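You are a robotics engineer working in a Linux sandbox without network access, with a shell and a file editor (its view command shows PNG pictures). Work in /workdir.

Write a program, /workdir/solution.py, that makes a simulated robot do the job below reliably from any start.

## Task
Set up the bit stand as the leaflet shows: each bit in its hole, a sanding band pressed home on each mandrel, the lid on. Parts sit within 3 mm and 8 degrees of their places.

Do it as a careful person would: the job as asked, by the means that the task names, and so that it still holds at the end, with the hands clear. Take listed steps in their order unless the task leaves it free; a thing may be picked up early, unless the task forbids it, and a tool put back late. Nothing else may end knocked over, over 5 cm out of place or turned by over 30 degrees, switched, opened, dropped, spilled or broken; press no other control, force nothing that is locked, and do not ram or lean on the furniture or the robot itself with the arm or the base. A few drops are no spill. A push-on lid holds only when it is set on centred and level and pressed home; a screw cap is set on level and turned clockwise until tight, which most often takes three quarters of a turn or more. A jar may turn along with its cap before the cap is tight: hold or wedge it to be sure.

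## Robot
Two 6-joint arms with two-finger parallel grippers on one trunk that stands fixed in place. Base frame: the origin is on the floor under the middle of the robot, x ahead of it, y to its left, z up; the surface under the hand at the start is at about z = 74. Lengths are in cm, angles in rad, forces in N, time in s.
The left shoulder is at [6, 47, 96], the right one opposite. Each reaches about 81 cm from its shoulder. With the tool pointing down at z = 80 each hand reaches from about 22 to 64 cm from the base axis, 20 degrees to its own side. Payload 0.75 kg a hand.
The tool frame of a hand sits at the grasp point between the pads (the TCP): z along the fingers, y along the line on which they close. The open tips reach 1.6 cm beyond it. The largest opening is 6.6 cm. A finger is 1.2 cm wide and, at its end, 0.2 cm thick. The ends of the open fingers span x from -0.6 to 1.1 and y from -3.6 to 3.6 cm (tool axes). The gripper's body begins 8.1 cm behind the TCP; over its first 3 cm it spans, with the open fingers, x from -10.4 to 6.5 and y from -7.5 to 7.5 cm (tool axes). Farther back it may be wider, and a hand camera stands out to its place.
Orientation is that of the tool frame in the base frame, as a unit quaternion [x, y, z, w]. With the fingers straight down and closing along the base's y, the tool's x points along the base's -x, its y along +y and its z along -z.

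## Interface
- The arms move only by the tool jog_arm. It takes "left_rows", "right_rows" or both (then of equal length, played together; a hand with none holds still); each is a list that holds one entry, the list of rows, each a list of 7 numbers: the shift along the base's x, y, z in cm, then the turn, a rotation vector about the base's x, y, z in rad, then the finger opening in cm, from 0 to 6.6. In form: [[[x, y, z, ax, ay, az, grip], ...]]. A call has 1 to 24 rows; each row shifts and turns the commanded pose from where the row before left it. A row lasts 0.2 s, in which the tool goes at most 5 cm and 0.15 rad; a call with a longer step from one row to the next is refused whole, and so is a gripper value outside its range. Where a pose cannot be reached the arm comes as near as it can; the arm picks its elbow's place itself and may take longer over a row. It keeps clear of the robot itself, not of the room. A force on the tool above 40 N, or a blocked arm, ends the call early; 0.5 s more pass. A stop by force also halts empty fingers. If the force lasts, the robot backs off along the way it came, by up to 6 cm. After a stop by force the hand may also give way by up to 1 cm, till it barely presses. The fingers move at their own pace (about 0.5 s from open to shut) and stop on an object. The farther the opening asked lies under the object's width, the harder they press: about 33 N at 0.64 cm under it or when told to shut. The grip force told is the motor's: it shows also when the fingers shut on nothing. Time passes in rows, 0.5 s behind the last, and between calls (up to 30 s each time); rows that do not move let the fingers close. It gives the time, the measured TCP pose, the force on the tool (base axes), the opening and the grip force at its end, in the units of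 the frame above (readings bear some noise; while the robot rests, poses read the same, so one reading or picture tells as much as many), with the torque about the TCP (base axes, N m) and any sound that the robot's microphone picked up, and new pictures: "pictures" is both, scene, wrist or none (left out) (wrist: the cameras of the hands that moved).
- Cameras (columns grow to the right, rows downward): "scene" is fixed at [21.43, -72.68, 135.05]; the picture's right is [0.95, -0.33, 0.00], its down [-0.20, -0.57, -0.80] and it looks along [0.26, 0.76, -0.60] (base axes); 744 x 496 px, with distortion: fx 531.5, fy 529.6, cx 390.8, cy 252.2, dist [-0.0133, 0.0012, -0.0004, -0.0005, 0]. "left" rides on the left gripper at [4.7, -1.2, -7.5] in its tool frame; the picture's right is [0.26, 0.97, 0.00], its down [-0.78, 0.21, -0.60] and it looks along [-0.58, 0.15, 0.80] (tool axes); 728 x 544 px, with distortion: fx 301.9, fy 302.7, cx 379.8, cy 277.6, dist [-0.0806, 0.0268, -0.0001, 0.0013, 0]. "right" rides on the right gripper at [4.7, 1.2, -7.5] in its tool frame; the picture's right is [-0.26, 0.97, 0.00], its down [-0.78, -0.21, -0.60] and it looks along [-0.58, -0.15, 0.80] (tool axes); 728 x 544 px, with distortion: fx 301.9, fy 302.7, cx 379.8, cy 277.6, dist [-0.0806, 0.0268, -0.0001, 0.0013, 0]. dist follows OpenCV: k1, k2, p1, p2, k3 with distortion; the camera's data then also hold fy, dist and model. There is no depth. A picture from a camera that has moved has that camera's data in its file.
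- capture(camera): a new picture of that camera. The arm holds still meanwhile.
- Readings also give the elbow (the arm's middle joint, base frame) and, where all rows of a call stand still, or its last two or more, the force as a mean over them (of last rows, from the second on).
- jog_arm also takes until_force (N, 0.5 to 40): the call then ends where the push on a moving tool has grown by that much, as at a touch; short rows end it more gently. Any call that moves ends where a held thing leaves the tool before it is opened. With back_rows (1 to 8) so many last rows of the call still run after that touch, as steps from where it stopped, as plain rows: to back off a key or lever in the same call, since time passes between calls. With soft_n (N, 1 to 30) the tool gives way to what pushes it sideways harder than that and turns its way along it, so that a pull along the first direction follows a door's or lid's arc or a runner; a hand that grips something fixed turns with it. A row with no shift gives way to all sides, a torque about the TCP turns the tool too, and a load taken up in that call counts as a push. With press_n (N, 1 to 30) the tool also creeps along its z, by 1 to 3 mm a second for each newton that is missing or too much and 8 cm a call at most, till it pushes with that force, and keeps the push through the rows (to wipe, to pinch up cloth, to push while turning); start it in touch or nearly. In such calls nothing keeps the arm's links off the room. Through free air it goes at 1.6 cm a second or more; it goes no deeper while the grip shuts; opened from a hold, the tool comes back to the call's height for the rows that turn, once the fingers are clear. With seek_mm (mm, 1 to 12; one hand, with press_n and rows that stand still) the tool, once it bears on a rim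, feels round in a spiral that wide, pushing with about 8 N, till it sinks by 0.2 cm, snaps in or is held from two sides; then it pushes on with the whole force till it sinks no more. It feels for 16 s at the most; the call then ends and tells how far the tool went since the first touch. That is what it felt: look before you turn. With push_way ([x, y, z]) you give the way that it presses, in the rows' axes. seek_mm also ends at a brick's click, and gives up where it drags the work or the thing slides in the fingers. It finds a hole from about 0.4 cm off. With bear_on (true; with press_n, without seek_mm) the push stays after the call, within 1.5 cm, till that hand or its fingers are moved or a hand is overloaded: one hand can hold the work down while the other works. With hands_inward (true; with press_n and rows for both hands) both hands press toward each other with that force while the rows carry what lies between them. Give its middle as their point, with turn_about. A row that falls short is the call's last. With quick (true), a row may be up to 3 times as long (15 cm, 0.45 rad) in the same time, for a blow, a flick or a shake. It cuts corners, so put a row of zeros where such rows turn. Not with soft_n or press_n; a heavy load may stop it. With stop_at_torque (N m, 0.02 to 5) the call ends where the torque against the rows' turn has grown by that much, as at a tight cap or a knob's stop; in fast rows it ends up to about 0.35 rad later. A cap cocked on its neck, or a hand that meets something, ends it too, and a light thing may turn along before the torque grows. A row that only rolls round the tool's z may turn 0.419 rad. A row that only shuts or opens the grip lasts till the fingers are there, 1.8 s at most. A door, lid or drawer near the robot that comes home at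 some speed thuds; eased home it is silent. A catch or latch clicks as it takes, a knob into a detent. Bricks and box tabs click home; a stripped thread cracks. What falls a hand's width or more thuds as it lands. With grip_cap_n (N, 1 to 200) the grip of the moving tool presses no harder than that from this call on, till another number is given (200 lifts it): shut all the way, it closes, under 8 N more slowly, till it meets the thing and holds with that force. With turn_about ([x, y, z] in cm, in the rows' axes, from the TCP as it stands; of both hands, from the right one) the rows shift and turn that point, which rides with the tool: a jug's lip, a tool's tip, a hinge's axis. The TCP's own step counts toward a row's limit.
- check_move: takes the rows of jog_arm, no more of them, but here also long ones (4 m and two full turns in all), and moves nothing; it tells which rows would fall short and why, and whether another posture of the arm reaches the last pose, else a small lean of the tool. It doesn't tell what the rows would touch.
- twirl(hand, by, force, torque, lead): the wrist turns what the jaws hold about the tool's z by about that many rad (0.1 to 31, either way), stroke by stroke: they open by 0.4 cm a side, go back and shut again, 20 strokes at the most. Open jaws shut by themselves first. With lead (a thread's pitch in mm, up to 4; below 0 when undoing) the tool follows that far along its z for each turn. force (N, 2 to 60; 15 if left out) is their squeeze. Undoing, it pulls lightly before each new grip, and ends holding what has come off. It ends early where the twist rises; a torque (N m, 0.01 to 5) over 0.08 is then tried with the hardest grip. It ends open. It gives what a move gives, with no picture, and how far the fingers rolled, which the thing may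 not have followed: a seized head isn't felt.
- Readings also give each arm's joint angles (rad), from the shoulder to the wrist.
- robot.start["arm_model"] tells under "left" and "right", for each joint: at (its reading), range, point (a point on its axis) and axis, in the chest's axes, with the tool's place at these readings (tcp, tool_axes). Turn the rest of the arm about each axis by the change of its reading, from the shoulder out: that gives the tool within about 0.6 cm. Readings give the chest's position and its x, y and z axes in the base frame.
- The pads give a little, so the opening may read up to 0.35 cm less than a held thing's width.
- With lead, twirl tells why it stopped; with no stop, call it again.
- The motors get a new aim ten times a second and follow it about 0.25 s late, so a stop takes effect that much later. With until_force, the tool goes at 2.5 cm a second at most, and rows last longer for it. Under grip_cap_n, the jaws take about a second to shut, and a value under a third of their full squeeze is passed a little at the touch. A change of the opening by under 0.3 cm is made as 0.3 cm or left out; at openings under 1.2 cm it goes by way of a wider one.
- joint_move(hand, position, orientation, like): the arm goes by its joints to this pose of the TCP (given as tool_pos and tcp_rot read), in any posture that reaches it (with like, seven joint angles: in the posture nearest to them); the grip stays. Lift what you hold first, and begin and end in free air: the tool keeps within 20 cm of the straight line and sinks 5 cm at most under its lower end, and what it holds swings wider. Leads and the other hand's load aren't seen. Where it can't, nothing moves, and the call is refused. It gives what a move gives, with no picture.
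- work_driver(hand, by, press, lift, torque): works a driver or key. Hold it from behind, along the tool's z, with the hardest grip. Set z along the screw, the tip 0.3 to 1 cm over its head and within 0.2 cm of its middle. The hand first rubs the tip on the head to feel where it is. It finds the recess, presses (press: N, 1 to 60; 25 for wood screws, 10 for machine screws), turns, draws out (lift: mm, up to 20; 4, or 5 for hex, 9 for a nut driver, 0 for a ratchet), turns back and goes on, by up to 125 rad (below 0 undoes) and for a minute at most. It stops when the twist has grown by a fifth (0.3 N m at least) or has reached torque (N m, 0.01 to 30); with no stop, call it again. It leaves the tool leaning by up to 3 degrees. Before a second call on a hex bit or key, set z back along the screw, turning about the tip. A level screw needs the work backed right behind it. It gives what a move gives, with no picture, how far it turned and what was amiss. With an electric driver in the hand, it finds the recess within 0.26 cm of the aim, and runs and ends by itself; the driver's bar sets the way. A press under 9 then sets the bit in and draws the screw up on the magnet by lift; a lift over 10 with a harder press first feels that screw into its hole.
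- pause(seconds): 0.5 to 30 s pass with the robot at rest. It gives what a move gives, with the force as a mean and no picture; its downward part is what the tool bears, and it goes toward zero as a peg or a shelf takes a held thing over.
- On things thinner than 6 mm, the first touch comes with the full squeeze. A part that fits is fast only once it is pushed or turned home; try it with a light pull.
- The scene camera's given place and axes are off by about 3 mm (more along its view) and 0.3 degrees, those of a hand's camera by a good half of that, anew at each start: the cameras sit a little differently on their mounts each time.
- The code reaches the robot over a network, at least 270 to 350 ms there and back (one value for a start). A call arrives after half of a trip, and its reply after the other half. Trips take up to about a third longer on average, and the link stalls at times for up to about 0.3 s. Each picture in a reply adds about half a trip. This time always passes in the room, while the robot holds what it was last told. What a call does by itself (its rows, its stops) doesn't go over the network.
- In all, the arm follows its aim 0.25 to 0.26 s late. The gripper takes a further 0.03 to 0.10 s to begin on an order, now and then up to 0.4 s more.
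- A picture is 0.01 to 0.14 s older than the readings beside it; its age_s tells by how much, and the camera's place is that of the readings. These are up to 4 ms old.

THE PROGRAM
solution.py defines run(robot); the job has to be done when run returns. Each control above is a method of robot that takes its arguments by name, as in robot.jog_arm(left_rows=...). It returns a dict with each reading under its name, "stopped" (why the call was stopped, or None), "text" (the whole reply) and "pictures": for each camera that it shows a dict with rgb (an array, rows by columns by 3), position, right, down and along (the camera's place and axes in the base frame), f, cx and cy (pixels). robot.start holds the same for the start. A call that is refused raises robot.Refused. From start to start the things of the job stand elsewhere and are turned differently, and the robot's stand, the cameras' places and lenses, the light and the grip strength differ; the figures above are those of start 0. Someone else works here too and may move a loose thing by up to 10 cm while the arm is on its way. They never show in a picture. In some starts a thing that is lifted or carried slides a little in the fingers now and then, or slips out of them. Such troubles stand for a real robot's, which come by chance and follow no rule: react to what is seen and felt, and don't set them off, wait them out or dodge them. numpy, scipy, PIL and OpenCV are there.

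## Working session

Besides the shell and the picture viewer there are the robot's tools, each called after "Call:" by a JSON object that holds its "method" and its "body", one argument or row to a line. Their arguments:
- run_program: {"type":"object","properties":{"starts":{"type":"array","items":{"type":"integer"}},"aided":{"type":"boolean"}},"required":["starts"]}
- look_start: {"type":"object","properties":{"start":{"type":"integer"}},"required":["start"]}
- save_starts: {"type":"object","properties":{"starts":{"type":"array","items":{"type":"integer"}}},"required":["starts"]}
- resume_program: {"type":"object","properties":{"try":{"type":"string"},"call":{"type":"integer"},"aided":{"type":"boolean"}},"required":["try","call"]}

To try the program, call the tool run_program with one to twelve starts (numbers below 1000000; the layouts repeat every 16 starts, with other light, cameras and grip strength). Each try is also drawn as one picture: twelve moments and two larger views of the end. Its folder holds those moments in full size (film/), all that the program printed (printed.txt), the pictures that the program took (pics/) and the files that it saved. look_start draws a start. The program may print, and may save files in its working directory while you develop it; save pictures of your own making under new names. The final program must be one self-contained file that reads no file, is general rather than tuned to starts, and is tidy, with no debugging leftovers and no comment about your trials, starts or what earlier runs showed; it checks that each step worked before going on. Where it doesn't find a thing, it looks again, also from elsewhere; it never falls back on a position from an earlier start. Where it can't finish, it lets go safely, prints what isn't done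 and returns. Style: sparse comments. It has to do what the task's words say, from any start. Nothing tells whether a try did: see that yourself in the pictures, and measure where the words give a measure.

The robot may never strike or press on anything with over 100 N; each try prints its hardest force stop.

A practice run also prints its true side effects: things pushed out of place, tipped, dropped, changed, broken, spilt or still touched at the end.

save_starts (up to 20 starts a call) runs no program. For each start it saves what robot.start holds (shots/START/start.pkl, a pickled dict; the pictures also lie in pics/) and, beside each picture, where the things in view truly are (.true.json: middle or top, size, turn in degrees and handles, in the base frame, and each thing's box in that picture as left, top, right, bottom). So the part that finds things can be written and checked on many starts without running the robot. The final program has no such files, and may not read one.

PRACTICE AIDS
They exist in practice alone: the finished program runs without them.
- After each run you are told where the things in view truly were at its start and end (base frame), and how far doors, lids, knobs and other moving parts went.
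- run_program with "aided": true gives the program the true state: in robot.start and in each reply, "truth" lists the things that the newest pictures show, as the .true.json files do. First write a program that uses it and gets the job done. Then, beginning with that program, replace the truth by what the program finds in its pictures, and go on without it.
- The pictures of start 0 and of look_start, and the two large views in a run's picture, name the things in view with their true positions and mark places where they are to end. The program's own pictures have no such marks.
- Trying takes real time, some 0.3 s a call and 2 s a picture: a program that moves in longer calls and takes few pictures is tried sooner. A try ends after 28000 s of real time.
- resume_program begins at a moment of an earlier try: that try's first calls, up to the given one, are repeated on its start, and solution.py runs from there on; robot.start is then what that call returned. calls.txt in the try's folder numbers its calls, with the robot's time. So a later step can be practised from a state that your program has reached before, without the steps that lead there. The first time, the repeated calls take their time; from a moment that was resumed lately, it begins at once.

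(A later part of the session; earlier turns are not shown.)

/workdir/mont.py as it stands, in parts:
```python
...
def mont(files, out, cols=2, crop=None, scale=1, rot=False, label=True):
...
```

```bash
cd /workdir && ls && cat kin.py dev.py geo.py mont.py
```

```text
__pycache__
dev.py
geo.py
kin.py
mont.py
pics
runs
shots
solution.py
start0
t1.py
t2.py
t3.py
t4.py
t5.py
t6.py
t7.py
t8.py
t9.py
v
import numpy as np
from scipy.spatial.transform import Rotation as Rot
def rz(a): c,s=np.cos(a),np.sin(a); return np.array([[c,-s,0],[s,c,0],[0,0,1.]])
def ry(a): c,s=np.cos(a),np.sin(a); return np.array([[c,0,s],[0,1.,0],[-s,0,c]])
def rx(a): c,s=np.cos(a),np.sin(a); return np.array([[1.,0,0],[0,c,-s],[0,s,c]])
UP=np.array([5.955,0,30.]); L2=30.; LT=19.972
L1=np.linalg.norm(UP); A1=np.arctan2(UP[0],UP[2])
LO=np.array([-3.054,-1.815,0.035,-3.054,-1.83,-3.054]); HI=np.array([3.054,1.2217,3.106,3.054,2.199,3.054])
class Kin:
    def __init__(s,h,chest=(0,0,96)):
        s.s=-1 if h=='left' else 1
        s.S=np.array([6,-47*s.s,0])+np.array(chest)
    def fk(s,q,jac=False):
        R1=rz(s.s*q[0]); R2=R1@ry(q[1]); E=s.S+R2@UP; R3=R2@ry(q[2]); W=E+R3[:,2]*L2
        R4=R3@rz(s.s*q[3]); R5=R4@ry(q[4]); R=R5@rz(s.s*q[5]); p=W+R[:,2]*LT
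        if not jac: return p,R
        ax=np.array([[0,0,s.s],R1[:,1],R1[:,1],s.s*R3[:,2],R4[:,1],s.s*R[:,2]]); pt=np.array([s.S,s.S,E,W,W,W])
        return p,R,np.vstack([np.cross(ax,p-pt).T,ax.T])
    def ik(s,p,R):
        d=p-R[:,2]*LT-s.S; r=np.hypot(d[0],d[1]); D=np.linalg.norm(d)
        c=(D*D-L1*L1-L2*L2)/(2*L1*L2)
        if abs(c)>1: return None
        e=np.arccos(c); a=np.arctan2(d[1],d[0])
        q2=np.arctan2(r,d[2])-np.arctan2(L2*np.sin(e),L1+L2*np.cos(e))-A1; q3=e+A1
        M=(rz(a)@ry(q2+q3)).T@R
        return np.array([s.s*a,q2,q3,s.s*np.arctan2(M[1,2],M[0,2]),np.arccos(np.clip(M[2,2],-1,1)),s.s*np.arctan2(M[2,1],-M[2,0])])
def ori(az,tilt,flip=False):
    R=rz(np.radians(az))@ry(np.pi-np.radians(tilt))
    return R@rz(np.pi) if flip else R
import numpy as np, pickle
from kin import *
class Log:
    def __init__(s,robot): s.r=robot; s.log=[('start',{},robot.start,None)]; s.start=robot.start; s.Refused=robot.Refused; s.tag=None
    def __getattr__(s,n):
        def f(**kw):
            r=getattr(s.r,n)(**kw); s.log.append((n,kw,r,s.tag)); return r
        return f
    def save(s): pickle.dump(s.log,open('log.pkl','wb'))
class Arm:
    def __init__(s,robot,h):
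        s.robot=robot; s.h=h; s.k=Kin(h,robot.start['chest position']); s.r=robot.start
        s.p=np.array(s.r[h+'_tool_pos']); s.R=Rot.from_quat(s.r[h+'_tcp_rot']).as_matrix(); s.grip=6.6
        s.qc=s.k.ik(s.p,s.R)
    def q(s): return np.delete(s.r[s.h+'_joint angles'],2)
    def path(s,qs,tag=None,**kw):
        rows=[]
        for q in qs:
            p,R=s.k.fk(q); rows.append([*map(float,p-s.p),*map(float,Rot.from_matrix(R@s.R.T).as_rotvec()),s.grip]); s.p,s.R=p,R
        s.qc=np.array(qs[-1]); s.robot.tag=(s.h,s.qc.copy(),tag)
        while rows:
            k=dict(kw) if len(rows)<=24 else {}
            s.r=s.robot.jog_arm(**{s.h+'_rows':[rows[:24]]},**k); rows=rows[24:]
            if s.r['stopped']: print('STOP',s.r['stopped'])
        return s.r
    def goq(s,q,n=None,**kw):
        p,R=s.k.fk(q)
        n=n or int(max(np.linalg.norm(p-s.p)/2.5,np.linalg.norm(Rot.from_matrix(R@s.R.T).as_rotvec())/0.1,np.abs(q-s.qc).max()/0.1))+1
        return s.path([s.qc+(q-s.qc)*(i+1)/n for i in range(n)],**kw)
    def go(s,p,R,**kw): return s.goq(s.k.ik(np.array(p,float),R),**kw)
import numpy as np, cv2, json, pickle
from kin import *
np.set_printoptions(precision=2,suppress=True,linewidth=200)
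def Kof(p): return np.array([[p['f'],0,p['cx']],[0,p['fy'],p['cy']],[0,0,1.]]),np.array(p['dist'],float)
def rays(p,uv):
    K,D=Kof(p); n=cv2.undistortPointsIter(np.array(uv,float).reshape(-1,1,2),K,D,None,None,(3,30,1e-9)).reshape(-1,2)
    return np.c_[n,np.ones(len(n))]
def camR(p): return np.array([p['right'],p['down'],p['along']]).T
def onplane(p,uv,z):
    d=rays(p,uv)@camR(p).T; o=np.array(p['position']); return o+d*((z-o[2])/d[:,2])[:,None]
def project(p,X,R=None,o=None):
    R=camR(p) if R is None else R; o=np.array(p['position']) if o is None else o
    K,D=Kof(p); return cv2.projectPoints(((np.array(X,float).reshape(-1,3)-o)@R).reshape(-1,1,3),np.zeros(3),np.zeros(3),K,D)[0].reshape(-1,2)
def load(f):
    p=json.load(open(f[:-4]+'.json')); p['rgb']=cv2.imread(f)[:,:,::-1].copy(); return p
def rectify(p,c,yaw,z,w,h,res,R=None,o=None):
    u,v=np.meshgrid(np.arange(-w/2,w/2,res),np.arange(h/2,-h/2,-res))
    X=np.stack([u,v,0*u],-1).reshape(-1,3)@rz(np.radians(yaw)).T+[c[0],c[1],z]
    m=project(p,X,R,o).reshape(*u.shape,2).astype(np.float32)
    return cv2.remap(p['rgb'],m,None,cv2.INTER_CUBIC)
import cv2, numpy as np, sys
def mont(files, out, cols=2, crop=None, scale=1, rot=False, label=True):
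    ims=[]
    for f in files:
        im=cv2.imread(f) if isinstance(f,str) else f
        if crop: im=im[crop[1]:crop[3],crop[0]:crop[2]]
        if rot: im=im[::-1,::-1]
        im=cv2.resize(im,None,fx=scale,fy=scale,interpolation=cv2.INTER_CUBIC if scale>=1 else cv2.INTER_AREA)
        if label and isinstance(f,str): cv2.putText(im,f.split('/')[-1][:-4],(3,14),0,0.45,(0,255,255),1)
        ims.append(im)
    h=max(i.shape[0] for i in ims); w=max(i.shape[1] for i in ims)
    rows=(len(ims)+cols-1)//cols
    M=np.zeros((rows*h,cols*w,3),np.uint8)
    for k,im in enumerate(ims):
        M[k//cols*h:k//cols*h+im.shape[0],k%cols*w:k%cols*w+im.shape[1]]=im
    cv2.imwrite(out,M)
```

```bash
cd /workdir && cat solution.py && cat t4.py t7.py && ls runs runs/010_start13 shots/0 shots/0/pics && cat shots/0/pics/*left*.true.json | head -c 6000
```

```text
import sys; sys.path.append('/workdir')
from dev import *
from t7 import fineq
def run(robot):
    robot=Log(robot)
    L=Arm(robot,'left'); Rr=Arm(robot,'right')
    L.R=ori(0,0); Rr.R=ori(0,0)
    Rr.go([30,-30,100],ori(0,0))
    P,O=np.array([46,0,86.]),ori(-54,33)
    L.go(P,O); q0=L.qc.copy(); q=q0.copy()
    ex=np.array([0,0,0,.06,.06,.06]); out=[]
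    for j,st,n in ((4,0.0,4),(4,0.0015,24),(5,0.002,16),(3,0.002,16)):
        for i in range(n):
            q[j]+=st; L.path([q-ex*f for f in (1,1,.6,.3,.1,0)])
            m,_=fineq(L.k,L.r,'left')
            e=(Rot.from_matrix(L.k.fk(m)[1]@L.R.T).as_rotvec()*1000)
            out.append(' '.join(['%d %5.1f |'%(j,(q-q0)[j]*1000),*['%6.1f'%v for v in (m-q)*1000],'|',*['%6.1f'%v for v in e],'|',*['%.4f'%v for v in Rot.from_matrix(L.R).as_quat()]]))
    open('out.txt','w').write('\n'.join(out))
    robot.save()
from geo import *
from mont import *
from scipy.optimize import least_squares
H=np.array([[x,y,0] for y in(1.7,-1.7) for x in(-5.1,-1.7,1.7,5.1)])
def blobs(p):
    g=cv2.cvtColor(p['rgb'],cv2.COLOR_RGB2GRAY).astype(np.float32)
    bg=cv2.morphologyEx(cv2.GaussianBlur(g,(0,0),1),cv2.MORPH_CLOSE,np.ones((21,21)))
    d=1-g/bg; m=((d>0.1)&(bg>100)).astype(np.uint8)
    n,l,st,c=cv2.connectedComponentsWithStats(m)
    return np.array([c[i] for i in range(1,n) if 6<st[i,4]<300 and st[i,4]>0.45*st[i,2]*st[i,3]])
def pnp(p,b):
    X=H@rz(np.radians(b['yaw'])).T+[*b['centre'][:2],76.6]
    B=blobs(p); u=project(p,X)
    best=max(((np.exp(-(np.linalg.norm((u+(q-u[k]))[:,None]-B[None],axis=2).min(1)/6)**2).sum()-np.linalg.norm(q-u[k])/100),tuple(q-u[k])) for q in B for k in range(8))
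    u=u+best[1]; R0=camR(p); o0=np.array(p['position']); x=np.zeros(6)
    for tol in (14,6,3):
        D=np.linalg.norm(u[:,None]-B[None],axis=2); ok=D.min(1)<tol; m=B[D.argmin(1)]
        f=lambda x:project(p,X,Rot.from_rotvec(x[3:]).as_matrix()@R0,o0+x[:3])
        r=least_squares(lambda x:np.r_[(f(x)-m)[ok].ravel(),x*1e-2],x); x=r.x; u=f(x)
    return x,ok.sum(),np.sqrt(2*r.cost/ok.sum())
for run in ['004_start3']:
  log=pickle.load(open(f'runs/{run}/log.pkl','rb'))
  for n,kw,r,tag in log[3:]:
    if r.get('pictures'):
        p=r['pictures']['left']; b=[x for x in r['truth'] if x['name']=='bit stand base'][0]
        x,n,e=pnp(p,b); tcp=np.array(r['left_tool_pos']); o=np.array(p['position'])
        dt=o+x[:3]+Rot.from_rotvec(x[3:]).apply(tcp-o)-tcp
        print(tag[2],n,round(e,2),'cam',x[:3]*10,'tcp',dt*10,np.degrees(x[3:]))
b={'centre':[50.9,5.3,75.3],'yaw':-91}
for f in ['008','009','010','011','013']:
    p=load(f'runs/003_start3/pics/{f}_left.png'); x,n,e=pnp(p,b); print(f,n,round(e,2),x[:3]*10,np.degrees(x[3:]))
from geo import *
from scipy.optimize import least_squares
def fineq(k,r,h):
    q0=np.delete(r[h+'_joint angles'],2); P=np.array(r[h+'_tool_pos']); Q=Rot.from_quat(r[h+'_tcp_rot']); E=np.array(r[h+'_elbow'])
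    def f(q):
        p,R=k.fk(q); e=k.S+rz(k.s*q[0])@ry(q[1])@UP
        return np.r_[(p-P)/0.01,(Rot.from_matrix(R)*Q.inv()).as_rotvec()/0.0008,(q-q0)/0.0006,(e-E)/0.01]
    s=least_squares(f,q0); return s.x,s.fun
if __name__=='__main__':
  log=pickle.load(open('runs/008_start13/log.pkl','rb'))
  k=Kin('left')
  np.set_printoptions(precision=1,suppress=True,linewidth=200)
  res=[]
  for i,(n,kw,r,tag) in enumerate(log[3:45]):
    q,f=fineq(k,r,'left'); res.append(f)
    if i==0: q0=tag[1]
    print(r['time_s'],*['%6.1f %6.1f |'%((tag[1]-q0)[j]*1000,(q-q0)[j]*1000) for j in range(5)],r['left_contact_force'])
  print(np.array(res).std(0),np.array(res).mean(0))
runs:
002_start3
003_start3
004_start3
005_start13
006_start13
007_start0
008_start13
009_start13
010_start13

runs/010_start13:
calls.txt
film
film.png
log.pkl
out.txt
pics
printed.txt
solution.py

shots/0:
pics
start.pkl

shots/0/pics:
000_left.json
000_left.png
000_left.true.json
000_right.json
000_right.png
000_right.true.json
000_scene.json
000_scene.png
000_scene.true.json
{"time_s": 0.0, "things": [{"name": "bit stand base", "centre": [51.6, 4.8, 75.3], "size": [16.0, 9.2, 2.6], "yaw": 120.0, "tilt": 0, "foot_top_z": [74.0, 76.6], "box": [247, 189, 344, 282]}, {"name": "ceramic flame bit", "centre": [51.1, 24.9, 77.1], "size": [0.6, 0.6, 4.2], "yaw": -92.0, "tilt": 0, "foot_top_z": [75.0, 79.2], "box": [416, 260, 421, 273]}, {"name": "carbide barrel bit", "centre": [47.3, 32.2, 77.0], "size": [0.7, 0.7, 4.1], "yaw": -92.0, "tilt": 0, "foot_top_z": [75.0, 79.1]}, {"name": "silicone polisher bit", "centre": [46.9, 21.5, 77.2], "size": [0.9, 0.9, 4.3], "yaw": -92.0, "tilt": 2, "foot_top_z": [75.0, 79.3], "box": [399, 232, 406, 245]}, {"name": "nylon brush bit", "centre": [51.1, 28.5, 77.1], "size": [1.0, 1.0, 4.2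], "yaw": -92.0, "tilt": 2, "foot_top_z": [75.0, 79.3], "box": [439, 264, 448, 279]}, {"name": "band mandrel", "centre": [47.2, 28.6, 77.0], "size": [0.8, 0.8, 4.0], "yaw": -92.0, "tilt": 0, "foot_top_z": [75.0, 79.0], "box": [449, 241, 456, 254]}, {"name": "band mandrel", "centre": [47.1, 25.0, 77.0], "size": [0.8, 0.8, 4.0], "yaw": -92.0, "tilt": 0, "foot_top_z": [75.0, 79.0], "box": [424, 237, 431, 250]}, {"name": "band mandrel", "centre": [51.3, 32.1, 77.0], "size": [0.8, 0.8, 4.0], "yaw": -92.0, "tilt": 0, "foot_top_z": [75.0, 79.0], "box": [461, 269, 468, 281]}, {"name": "band mandrel", "centre": [50.9, 21.3, 77.0], "size": [0.8, 0.8, 4.0], "yaw": -92.0, "tilt": 0, "foot_top_z": [75.0, 79.0], "box": [391, 256, 397, 270]}, {"name": "bit stand lid", "centre": [49.9, -31.1, 77.7], "size": [15.1, 8.3, 5.8], "yaw": -84.0, "tilt": 0, "foot_top_z": [74.8, 80.6], "box": [-3, 155, 65, 201]}, {"name": "brown sanding band", "centre": [47.4, -9.2, 74.4], "size": [0.8, 0.8, 1.3], "yaw": -19.0, "tilt": 90, "foot_top_z": [74.0, 74.8]}, {"name": "yellow sanding band", "centre": [56.0, -18.5, 74.4], "size": [0.8, 0.8, 1.3], "yaw": 22.0, "tilt": 90, "foot_top_z": [74.0, 74.8]}, {"name": "pink sanding band", "centre": [39.5, -38.1, 75.2], "size": [0.8, 0.8, 1.3], "yaw": 148.0, "tilt": 90, "foot_top_z": [74.8, 75.6]}, {"name": "blue sanding band", "centre": [63.1, -10.9, 74.4], "size": [0.8, 0.8, 1.3], "yaw": -5.0, "tilt": 90, "foot_top_z": [74.0, 74.8]}, {"name": "bit board", "centre": [49.1, 26.8, 75.2], "size": [18.0, 11.0, 2.4], "yaw": -92.0, "tilt": 0, "foot_top_z": [74.0, 76.4], "box": [366, 199, 501, 283]}, {"name": "band board", "centre": [46.9, -31.4, 74.6], "size": [19.0, 17.0, 1.2], "yaw": -84.0, "tilt": 0, "foot_top_z": [74.0, 75.2], "box": [-6, 83, 86, 201]}]}
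```

View /workdir/start0/pics/000_scene.png

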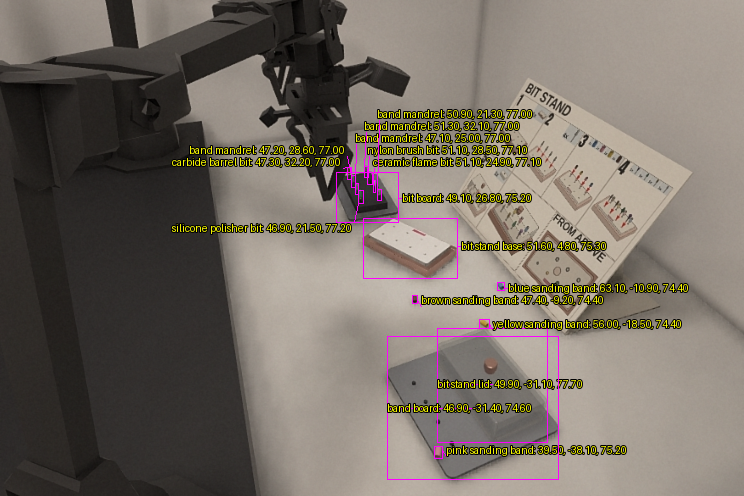

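View /workdir/start0/pics/000_left.png

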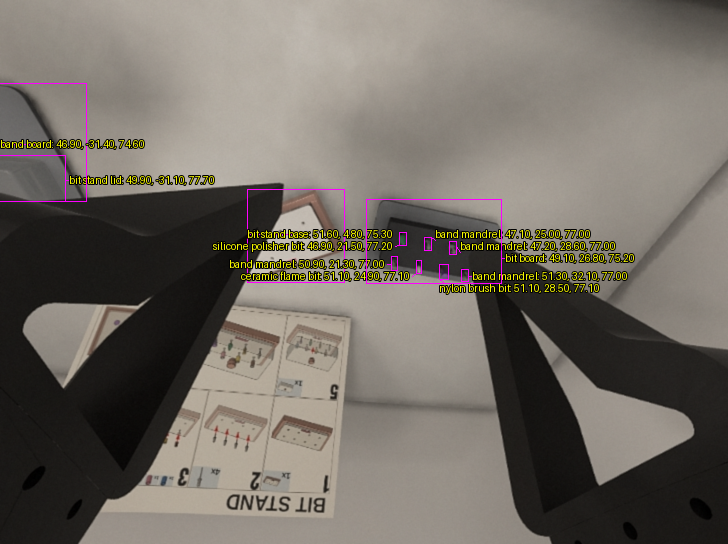

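```bash
cd /workdir && ls runs/007_start0/pics | grep png | tr '\n' ' '; cat runs/007_start0/solution.py; ls v
```

```text
000_left.png 000_right.png 000_scene.png 004_left.png 005_right.png 006_left.png 008_right.png 009_left.png 010_right.png 012_left.png 013_right.png 014_left.png 016_right.png 017_left.png 018_right.png 020_left.png 021_right.png 022_left.png 024_left.png 027_left.png 028_left.png 032_left.png 036_right.png 038_right.png 041_right.png 042_right.png 043_right.png 045_right.png 046_right.png import sys; sys.path.append('/workdir')
from dev import *
np.set_printoptions(precision=1,suppress=True,linewidth=200)
def run(robot):
    robot=Log(robot)
    L=Arm(robot,'left'); Rr=Arm(robot,'right')
    L.R=ori(0,0); Rr.R=ori(0,0)
    W=dict(pictures='wrist')
    Rr.go([30,-30,92],ori(0,0)); L.go([30,25,92],ori(0,0))
    for g in (6.6,5,3.5,2,1.2,0.6,0):
        for A in (L,Rr):
            A.grip=g; A.path([A.qc]*5,**W); print(g,A.r[A.h+'_grip_width'],A.r[A.h+'_grasp_force'])
    L.grip=Rr.grip=6.6
    L.go([50,27,88],ori(-15,33),**W)
    L.go([50,27,83],ori(-15,33),**W)
    L.go([44,23,83],ori(-15,45))
    L.go([43.5,23,80],ori(-15,45),**W)
    L.grip=2
    L.go([44.5,31,80],ori(-15,45),**W)
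    L.go([44.5,31,86],ori(-15,35))
    L.go([47.1,25,86],ori(-25,35))
    L.go([47.1,25,81],ori(-25,35),**W)
    L.go([47.1,25,90],ori(-25,35))
    L.go([30,30,96],ori(0,0))
    Rr.go([47.4,-9.2,92],ori(40,30),**W)
    Rr.go([47.4,-9.2,78],ori(40,40),**W)
    Rr.go([47.4,-9.2,90],ori(40,40))
    Rr.go([50,-31,92],ori(0,0),**W)
    Rr.go([53,-31,86],ori(0,0),**W)
    Rr.go([49.9,-31,83],ori(0,0),**W)
    Rr.go([49.9,-31,84],ori(15,30),**W)
    Rr.go([42,-31,84],ori(15,30),**W)
    robot.save()
a.png
b.png
c.png
sc0.png
sc1.png
sc2.png
sc3.png
```

```bash
cd /workdir && python -c "
from mont import *
P='runs/007_start0/pics/'
mont([P+x+'.png' for x in ['024_left','027_left','028_left','032_left','038_right','043_right']],'v/a.png',2,rot=True)
"
```

```text
(no output)
```

View /workdir/v/a.png

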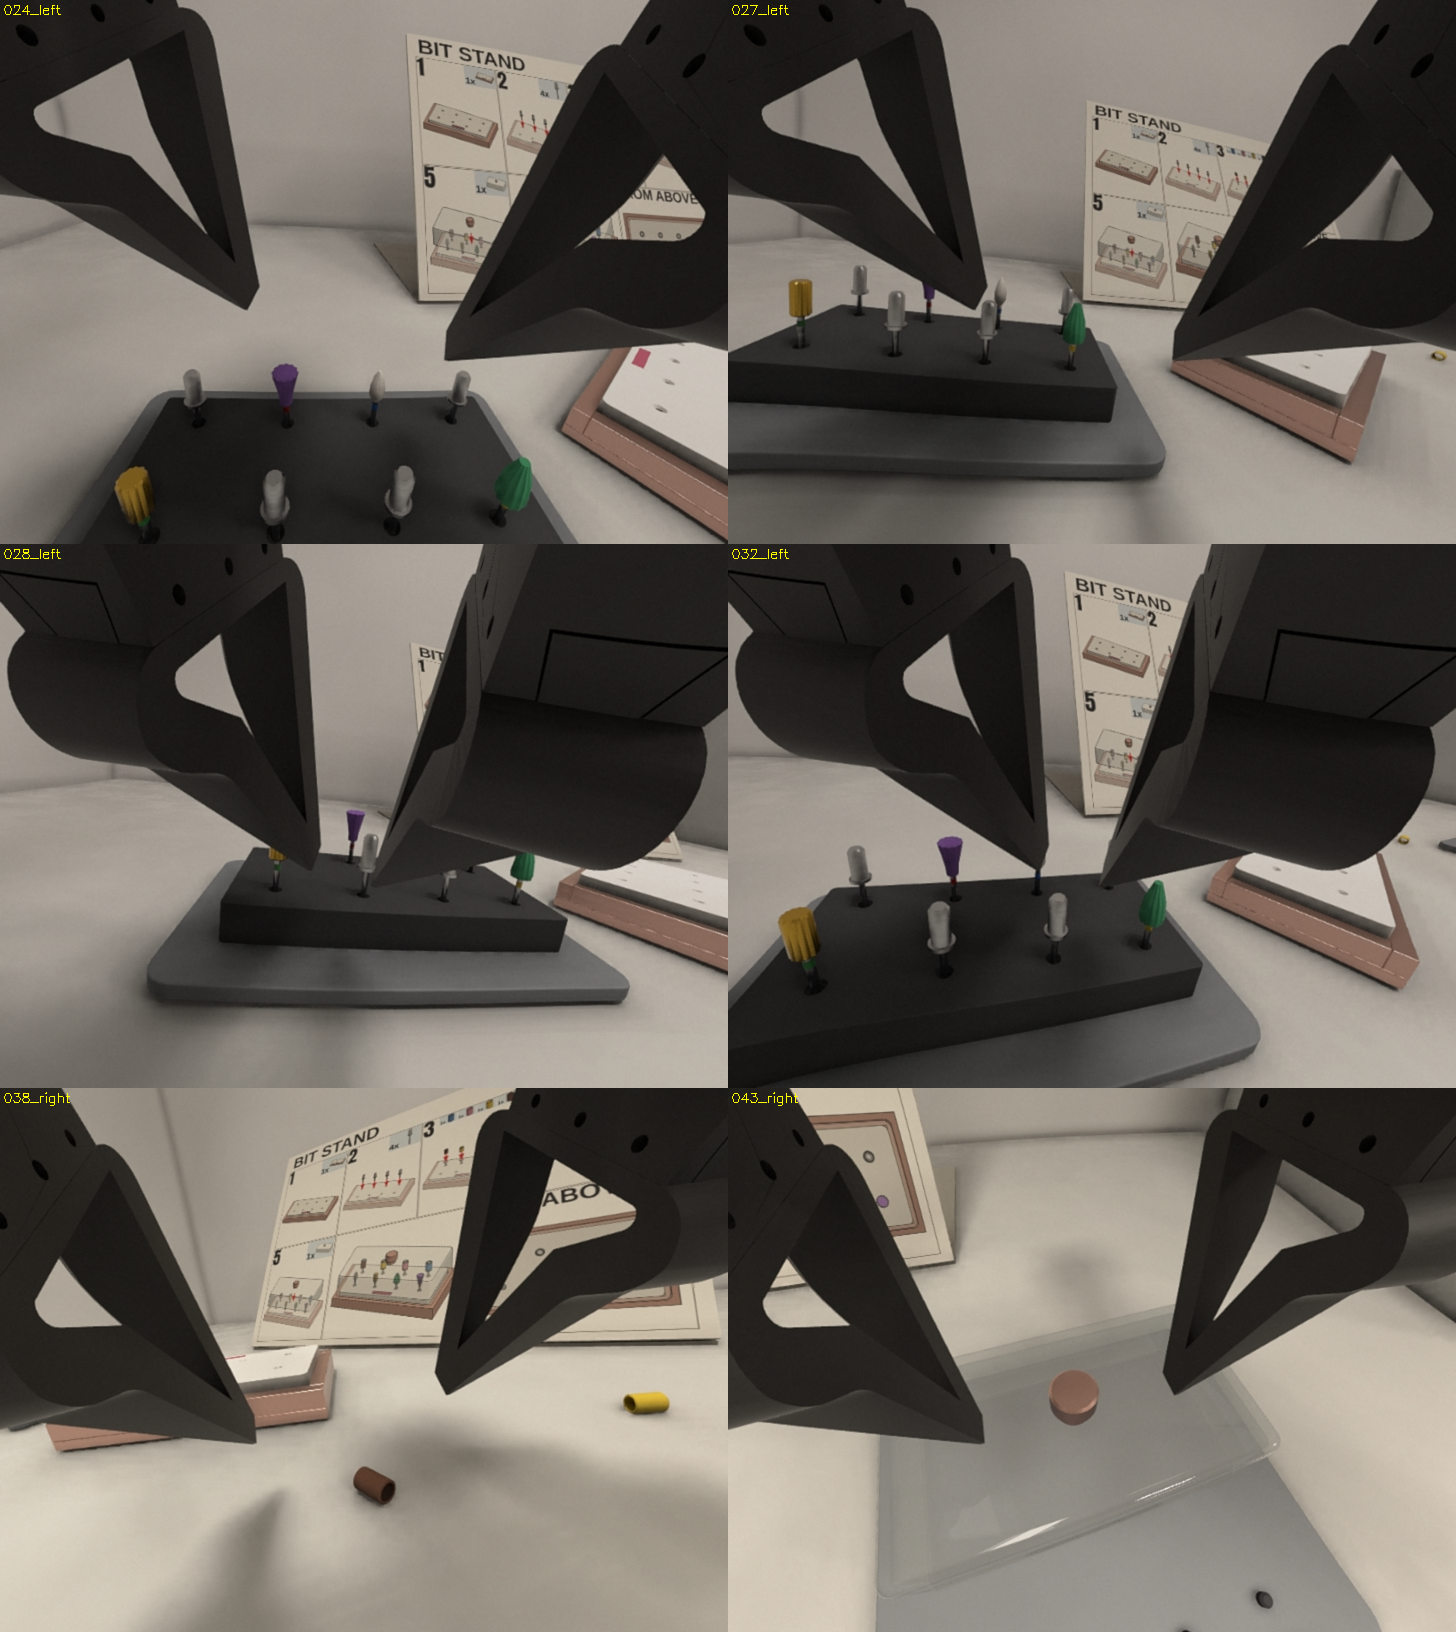

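```bash
cd /workdir && python -c "
from mont import *
import json,pickle
fs=[]
for s in range(16):
    im=cv2.imread(f'shots/{s}/pics/000_scene.png'); fs.append(im)
mont(fs,'v/a.png',4,scale=0.62)
P='runs/007_start0/pics/'
mont([P+x+'.png' for x in ['004_left','009_left','014_left','017_left','020_left','022_left']],'v/b.png',2)
"; cat runs/007_start0/printed.txt | head -20
```

```text
6.6 6.59 0.0
6.6 6.59 0.0
5 5.0 0.0
5 5.0 0.1
3.5 3.51 0.2
3.5 3.51 0.0
2 2.0 0.1
2 2.0 0.2
1.2 1.19 0.0
1.2 1.19 0.1
0.6 0.59 0.0
0.6 0.59 0.0
0 0.0 26.1
0 0.0 26.0
```

View /workdir/v/b.png

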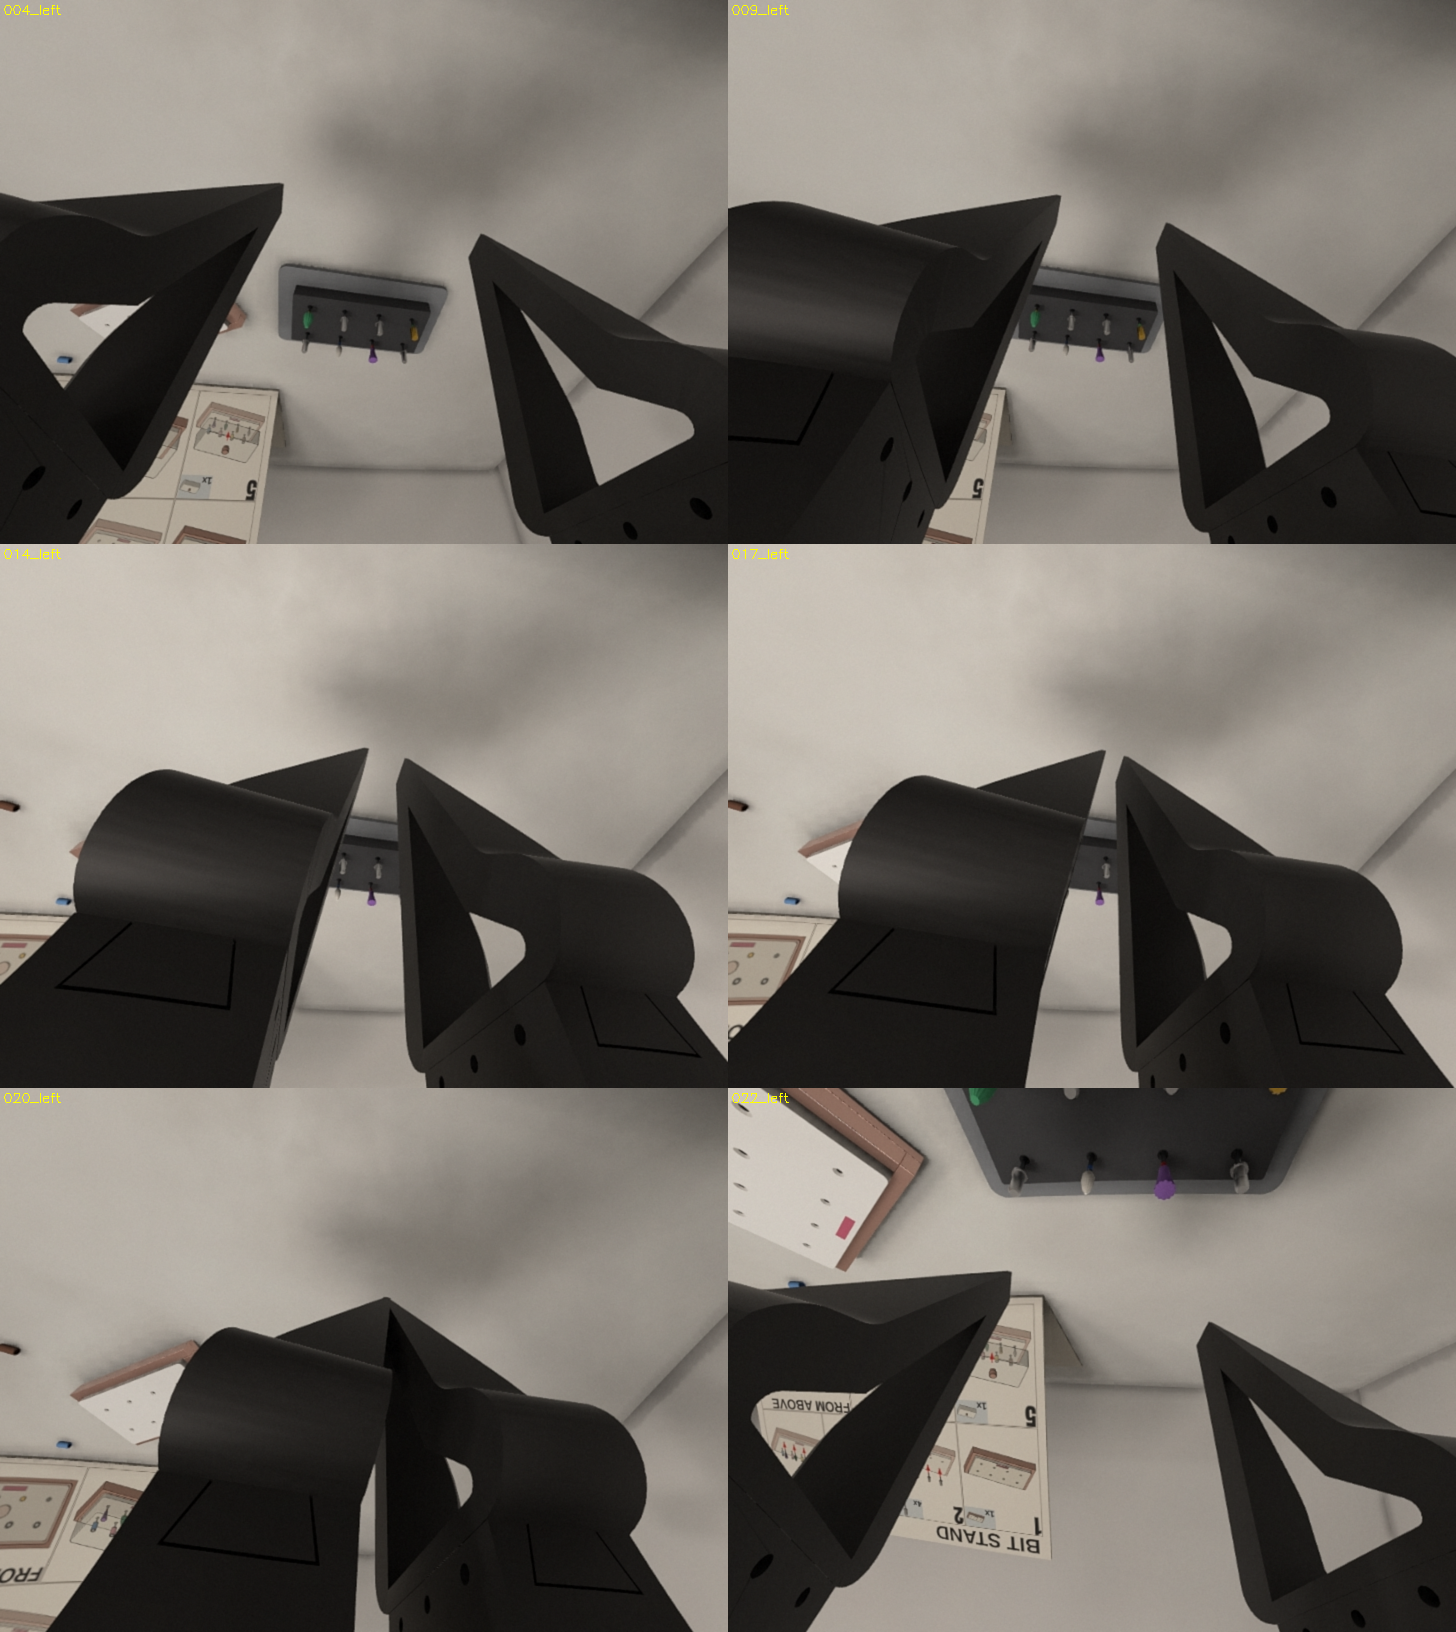

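```bash
cd /workdir && cat > zoom.py <<'E'
import cv2, numpy as np
def zoom(f,box,s=6,gamma=0.6,grid=10):
    im=cv2.imread(f) if isinstance(f,str) else f
    x0,y0,x1,y1=box
    c=im[max(y0,0):y1,max(x0,0):x1]; x0=max(x0,0); y0=max(y0,0)
    c=(255*(c/255.)**gamma).astype(np.uint8)
    c=cv2.resize(c,None,fx=s,fy=s,interpolation=cv2.INTER_CUBIC)
    if grid:
      for x in range(-(-x0//grid)*grid,x1,grid):
        X=int((x-x0+.5)*s); cv2.line(c,(X,0),(X,5),(0,255,255),1)
        if x%(2*grid)==0: cv2.putText(c,str(x),(X-12,18),0,0.4,(0,255,255),1)
      for y in range(-(-y0//grid)*grid,y1,grid):
        Y=int((y-y0+.5)*s); cv2.line(c,(0,Y),(5,Y),(0,255,255),1)
        if y%(2*grid)==0: cv2.putText(c,str(y),(7,Y+4),0,0.4,(0,255,255),1)
    return c
E
python -c "
from zoom import *
from mont import *
P='runs/007_start0/pics/'
L=[zoom(P+'004_left.png',(220,165,320,265),5),zoom(P+'004_left.png',(440,215,540,315),5),zoom(P+'012_left.png',(330,180,430,280),5),zoom(P+'017_left.png',(335,180,435,280),5),zoom(P+'020_left.png',(335,180,435,280),5),zoom(P+'021_right.png',(325,180,425,280),5)]
mont(L,'v/b.png',3)
"
```

```text
(no output)
```

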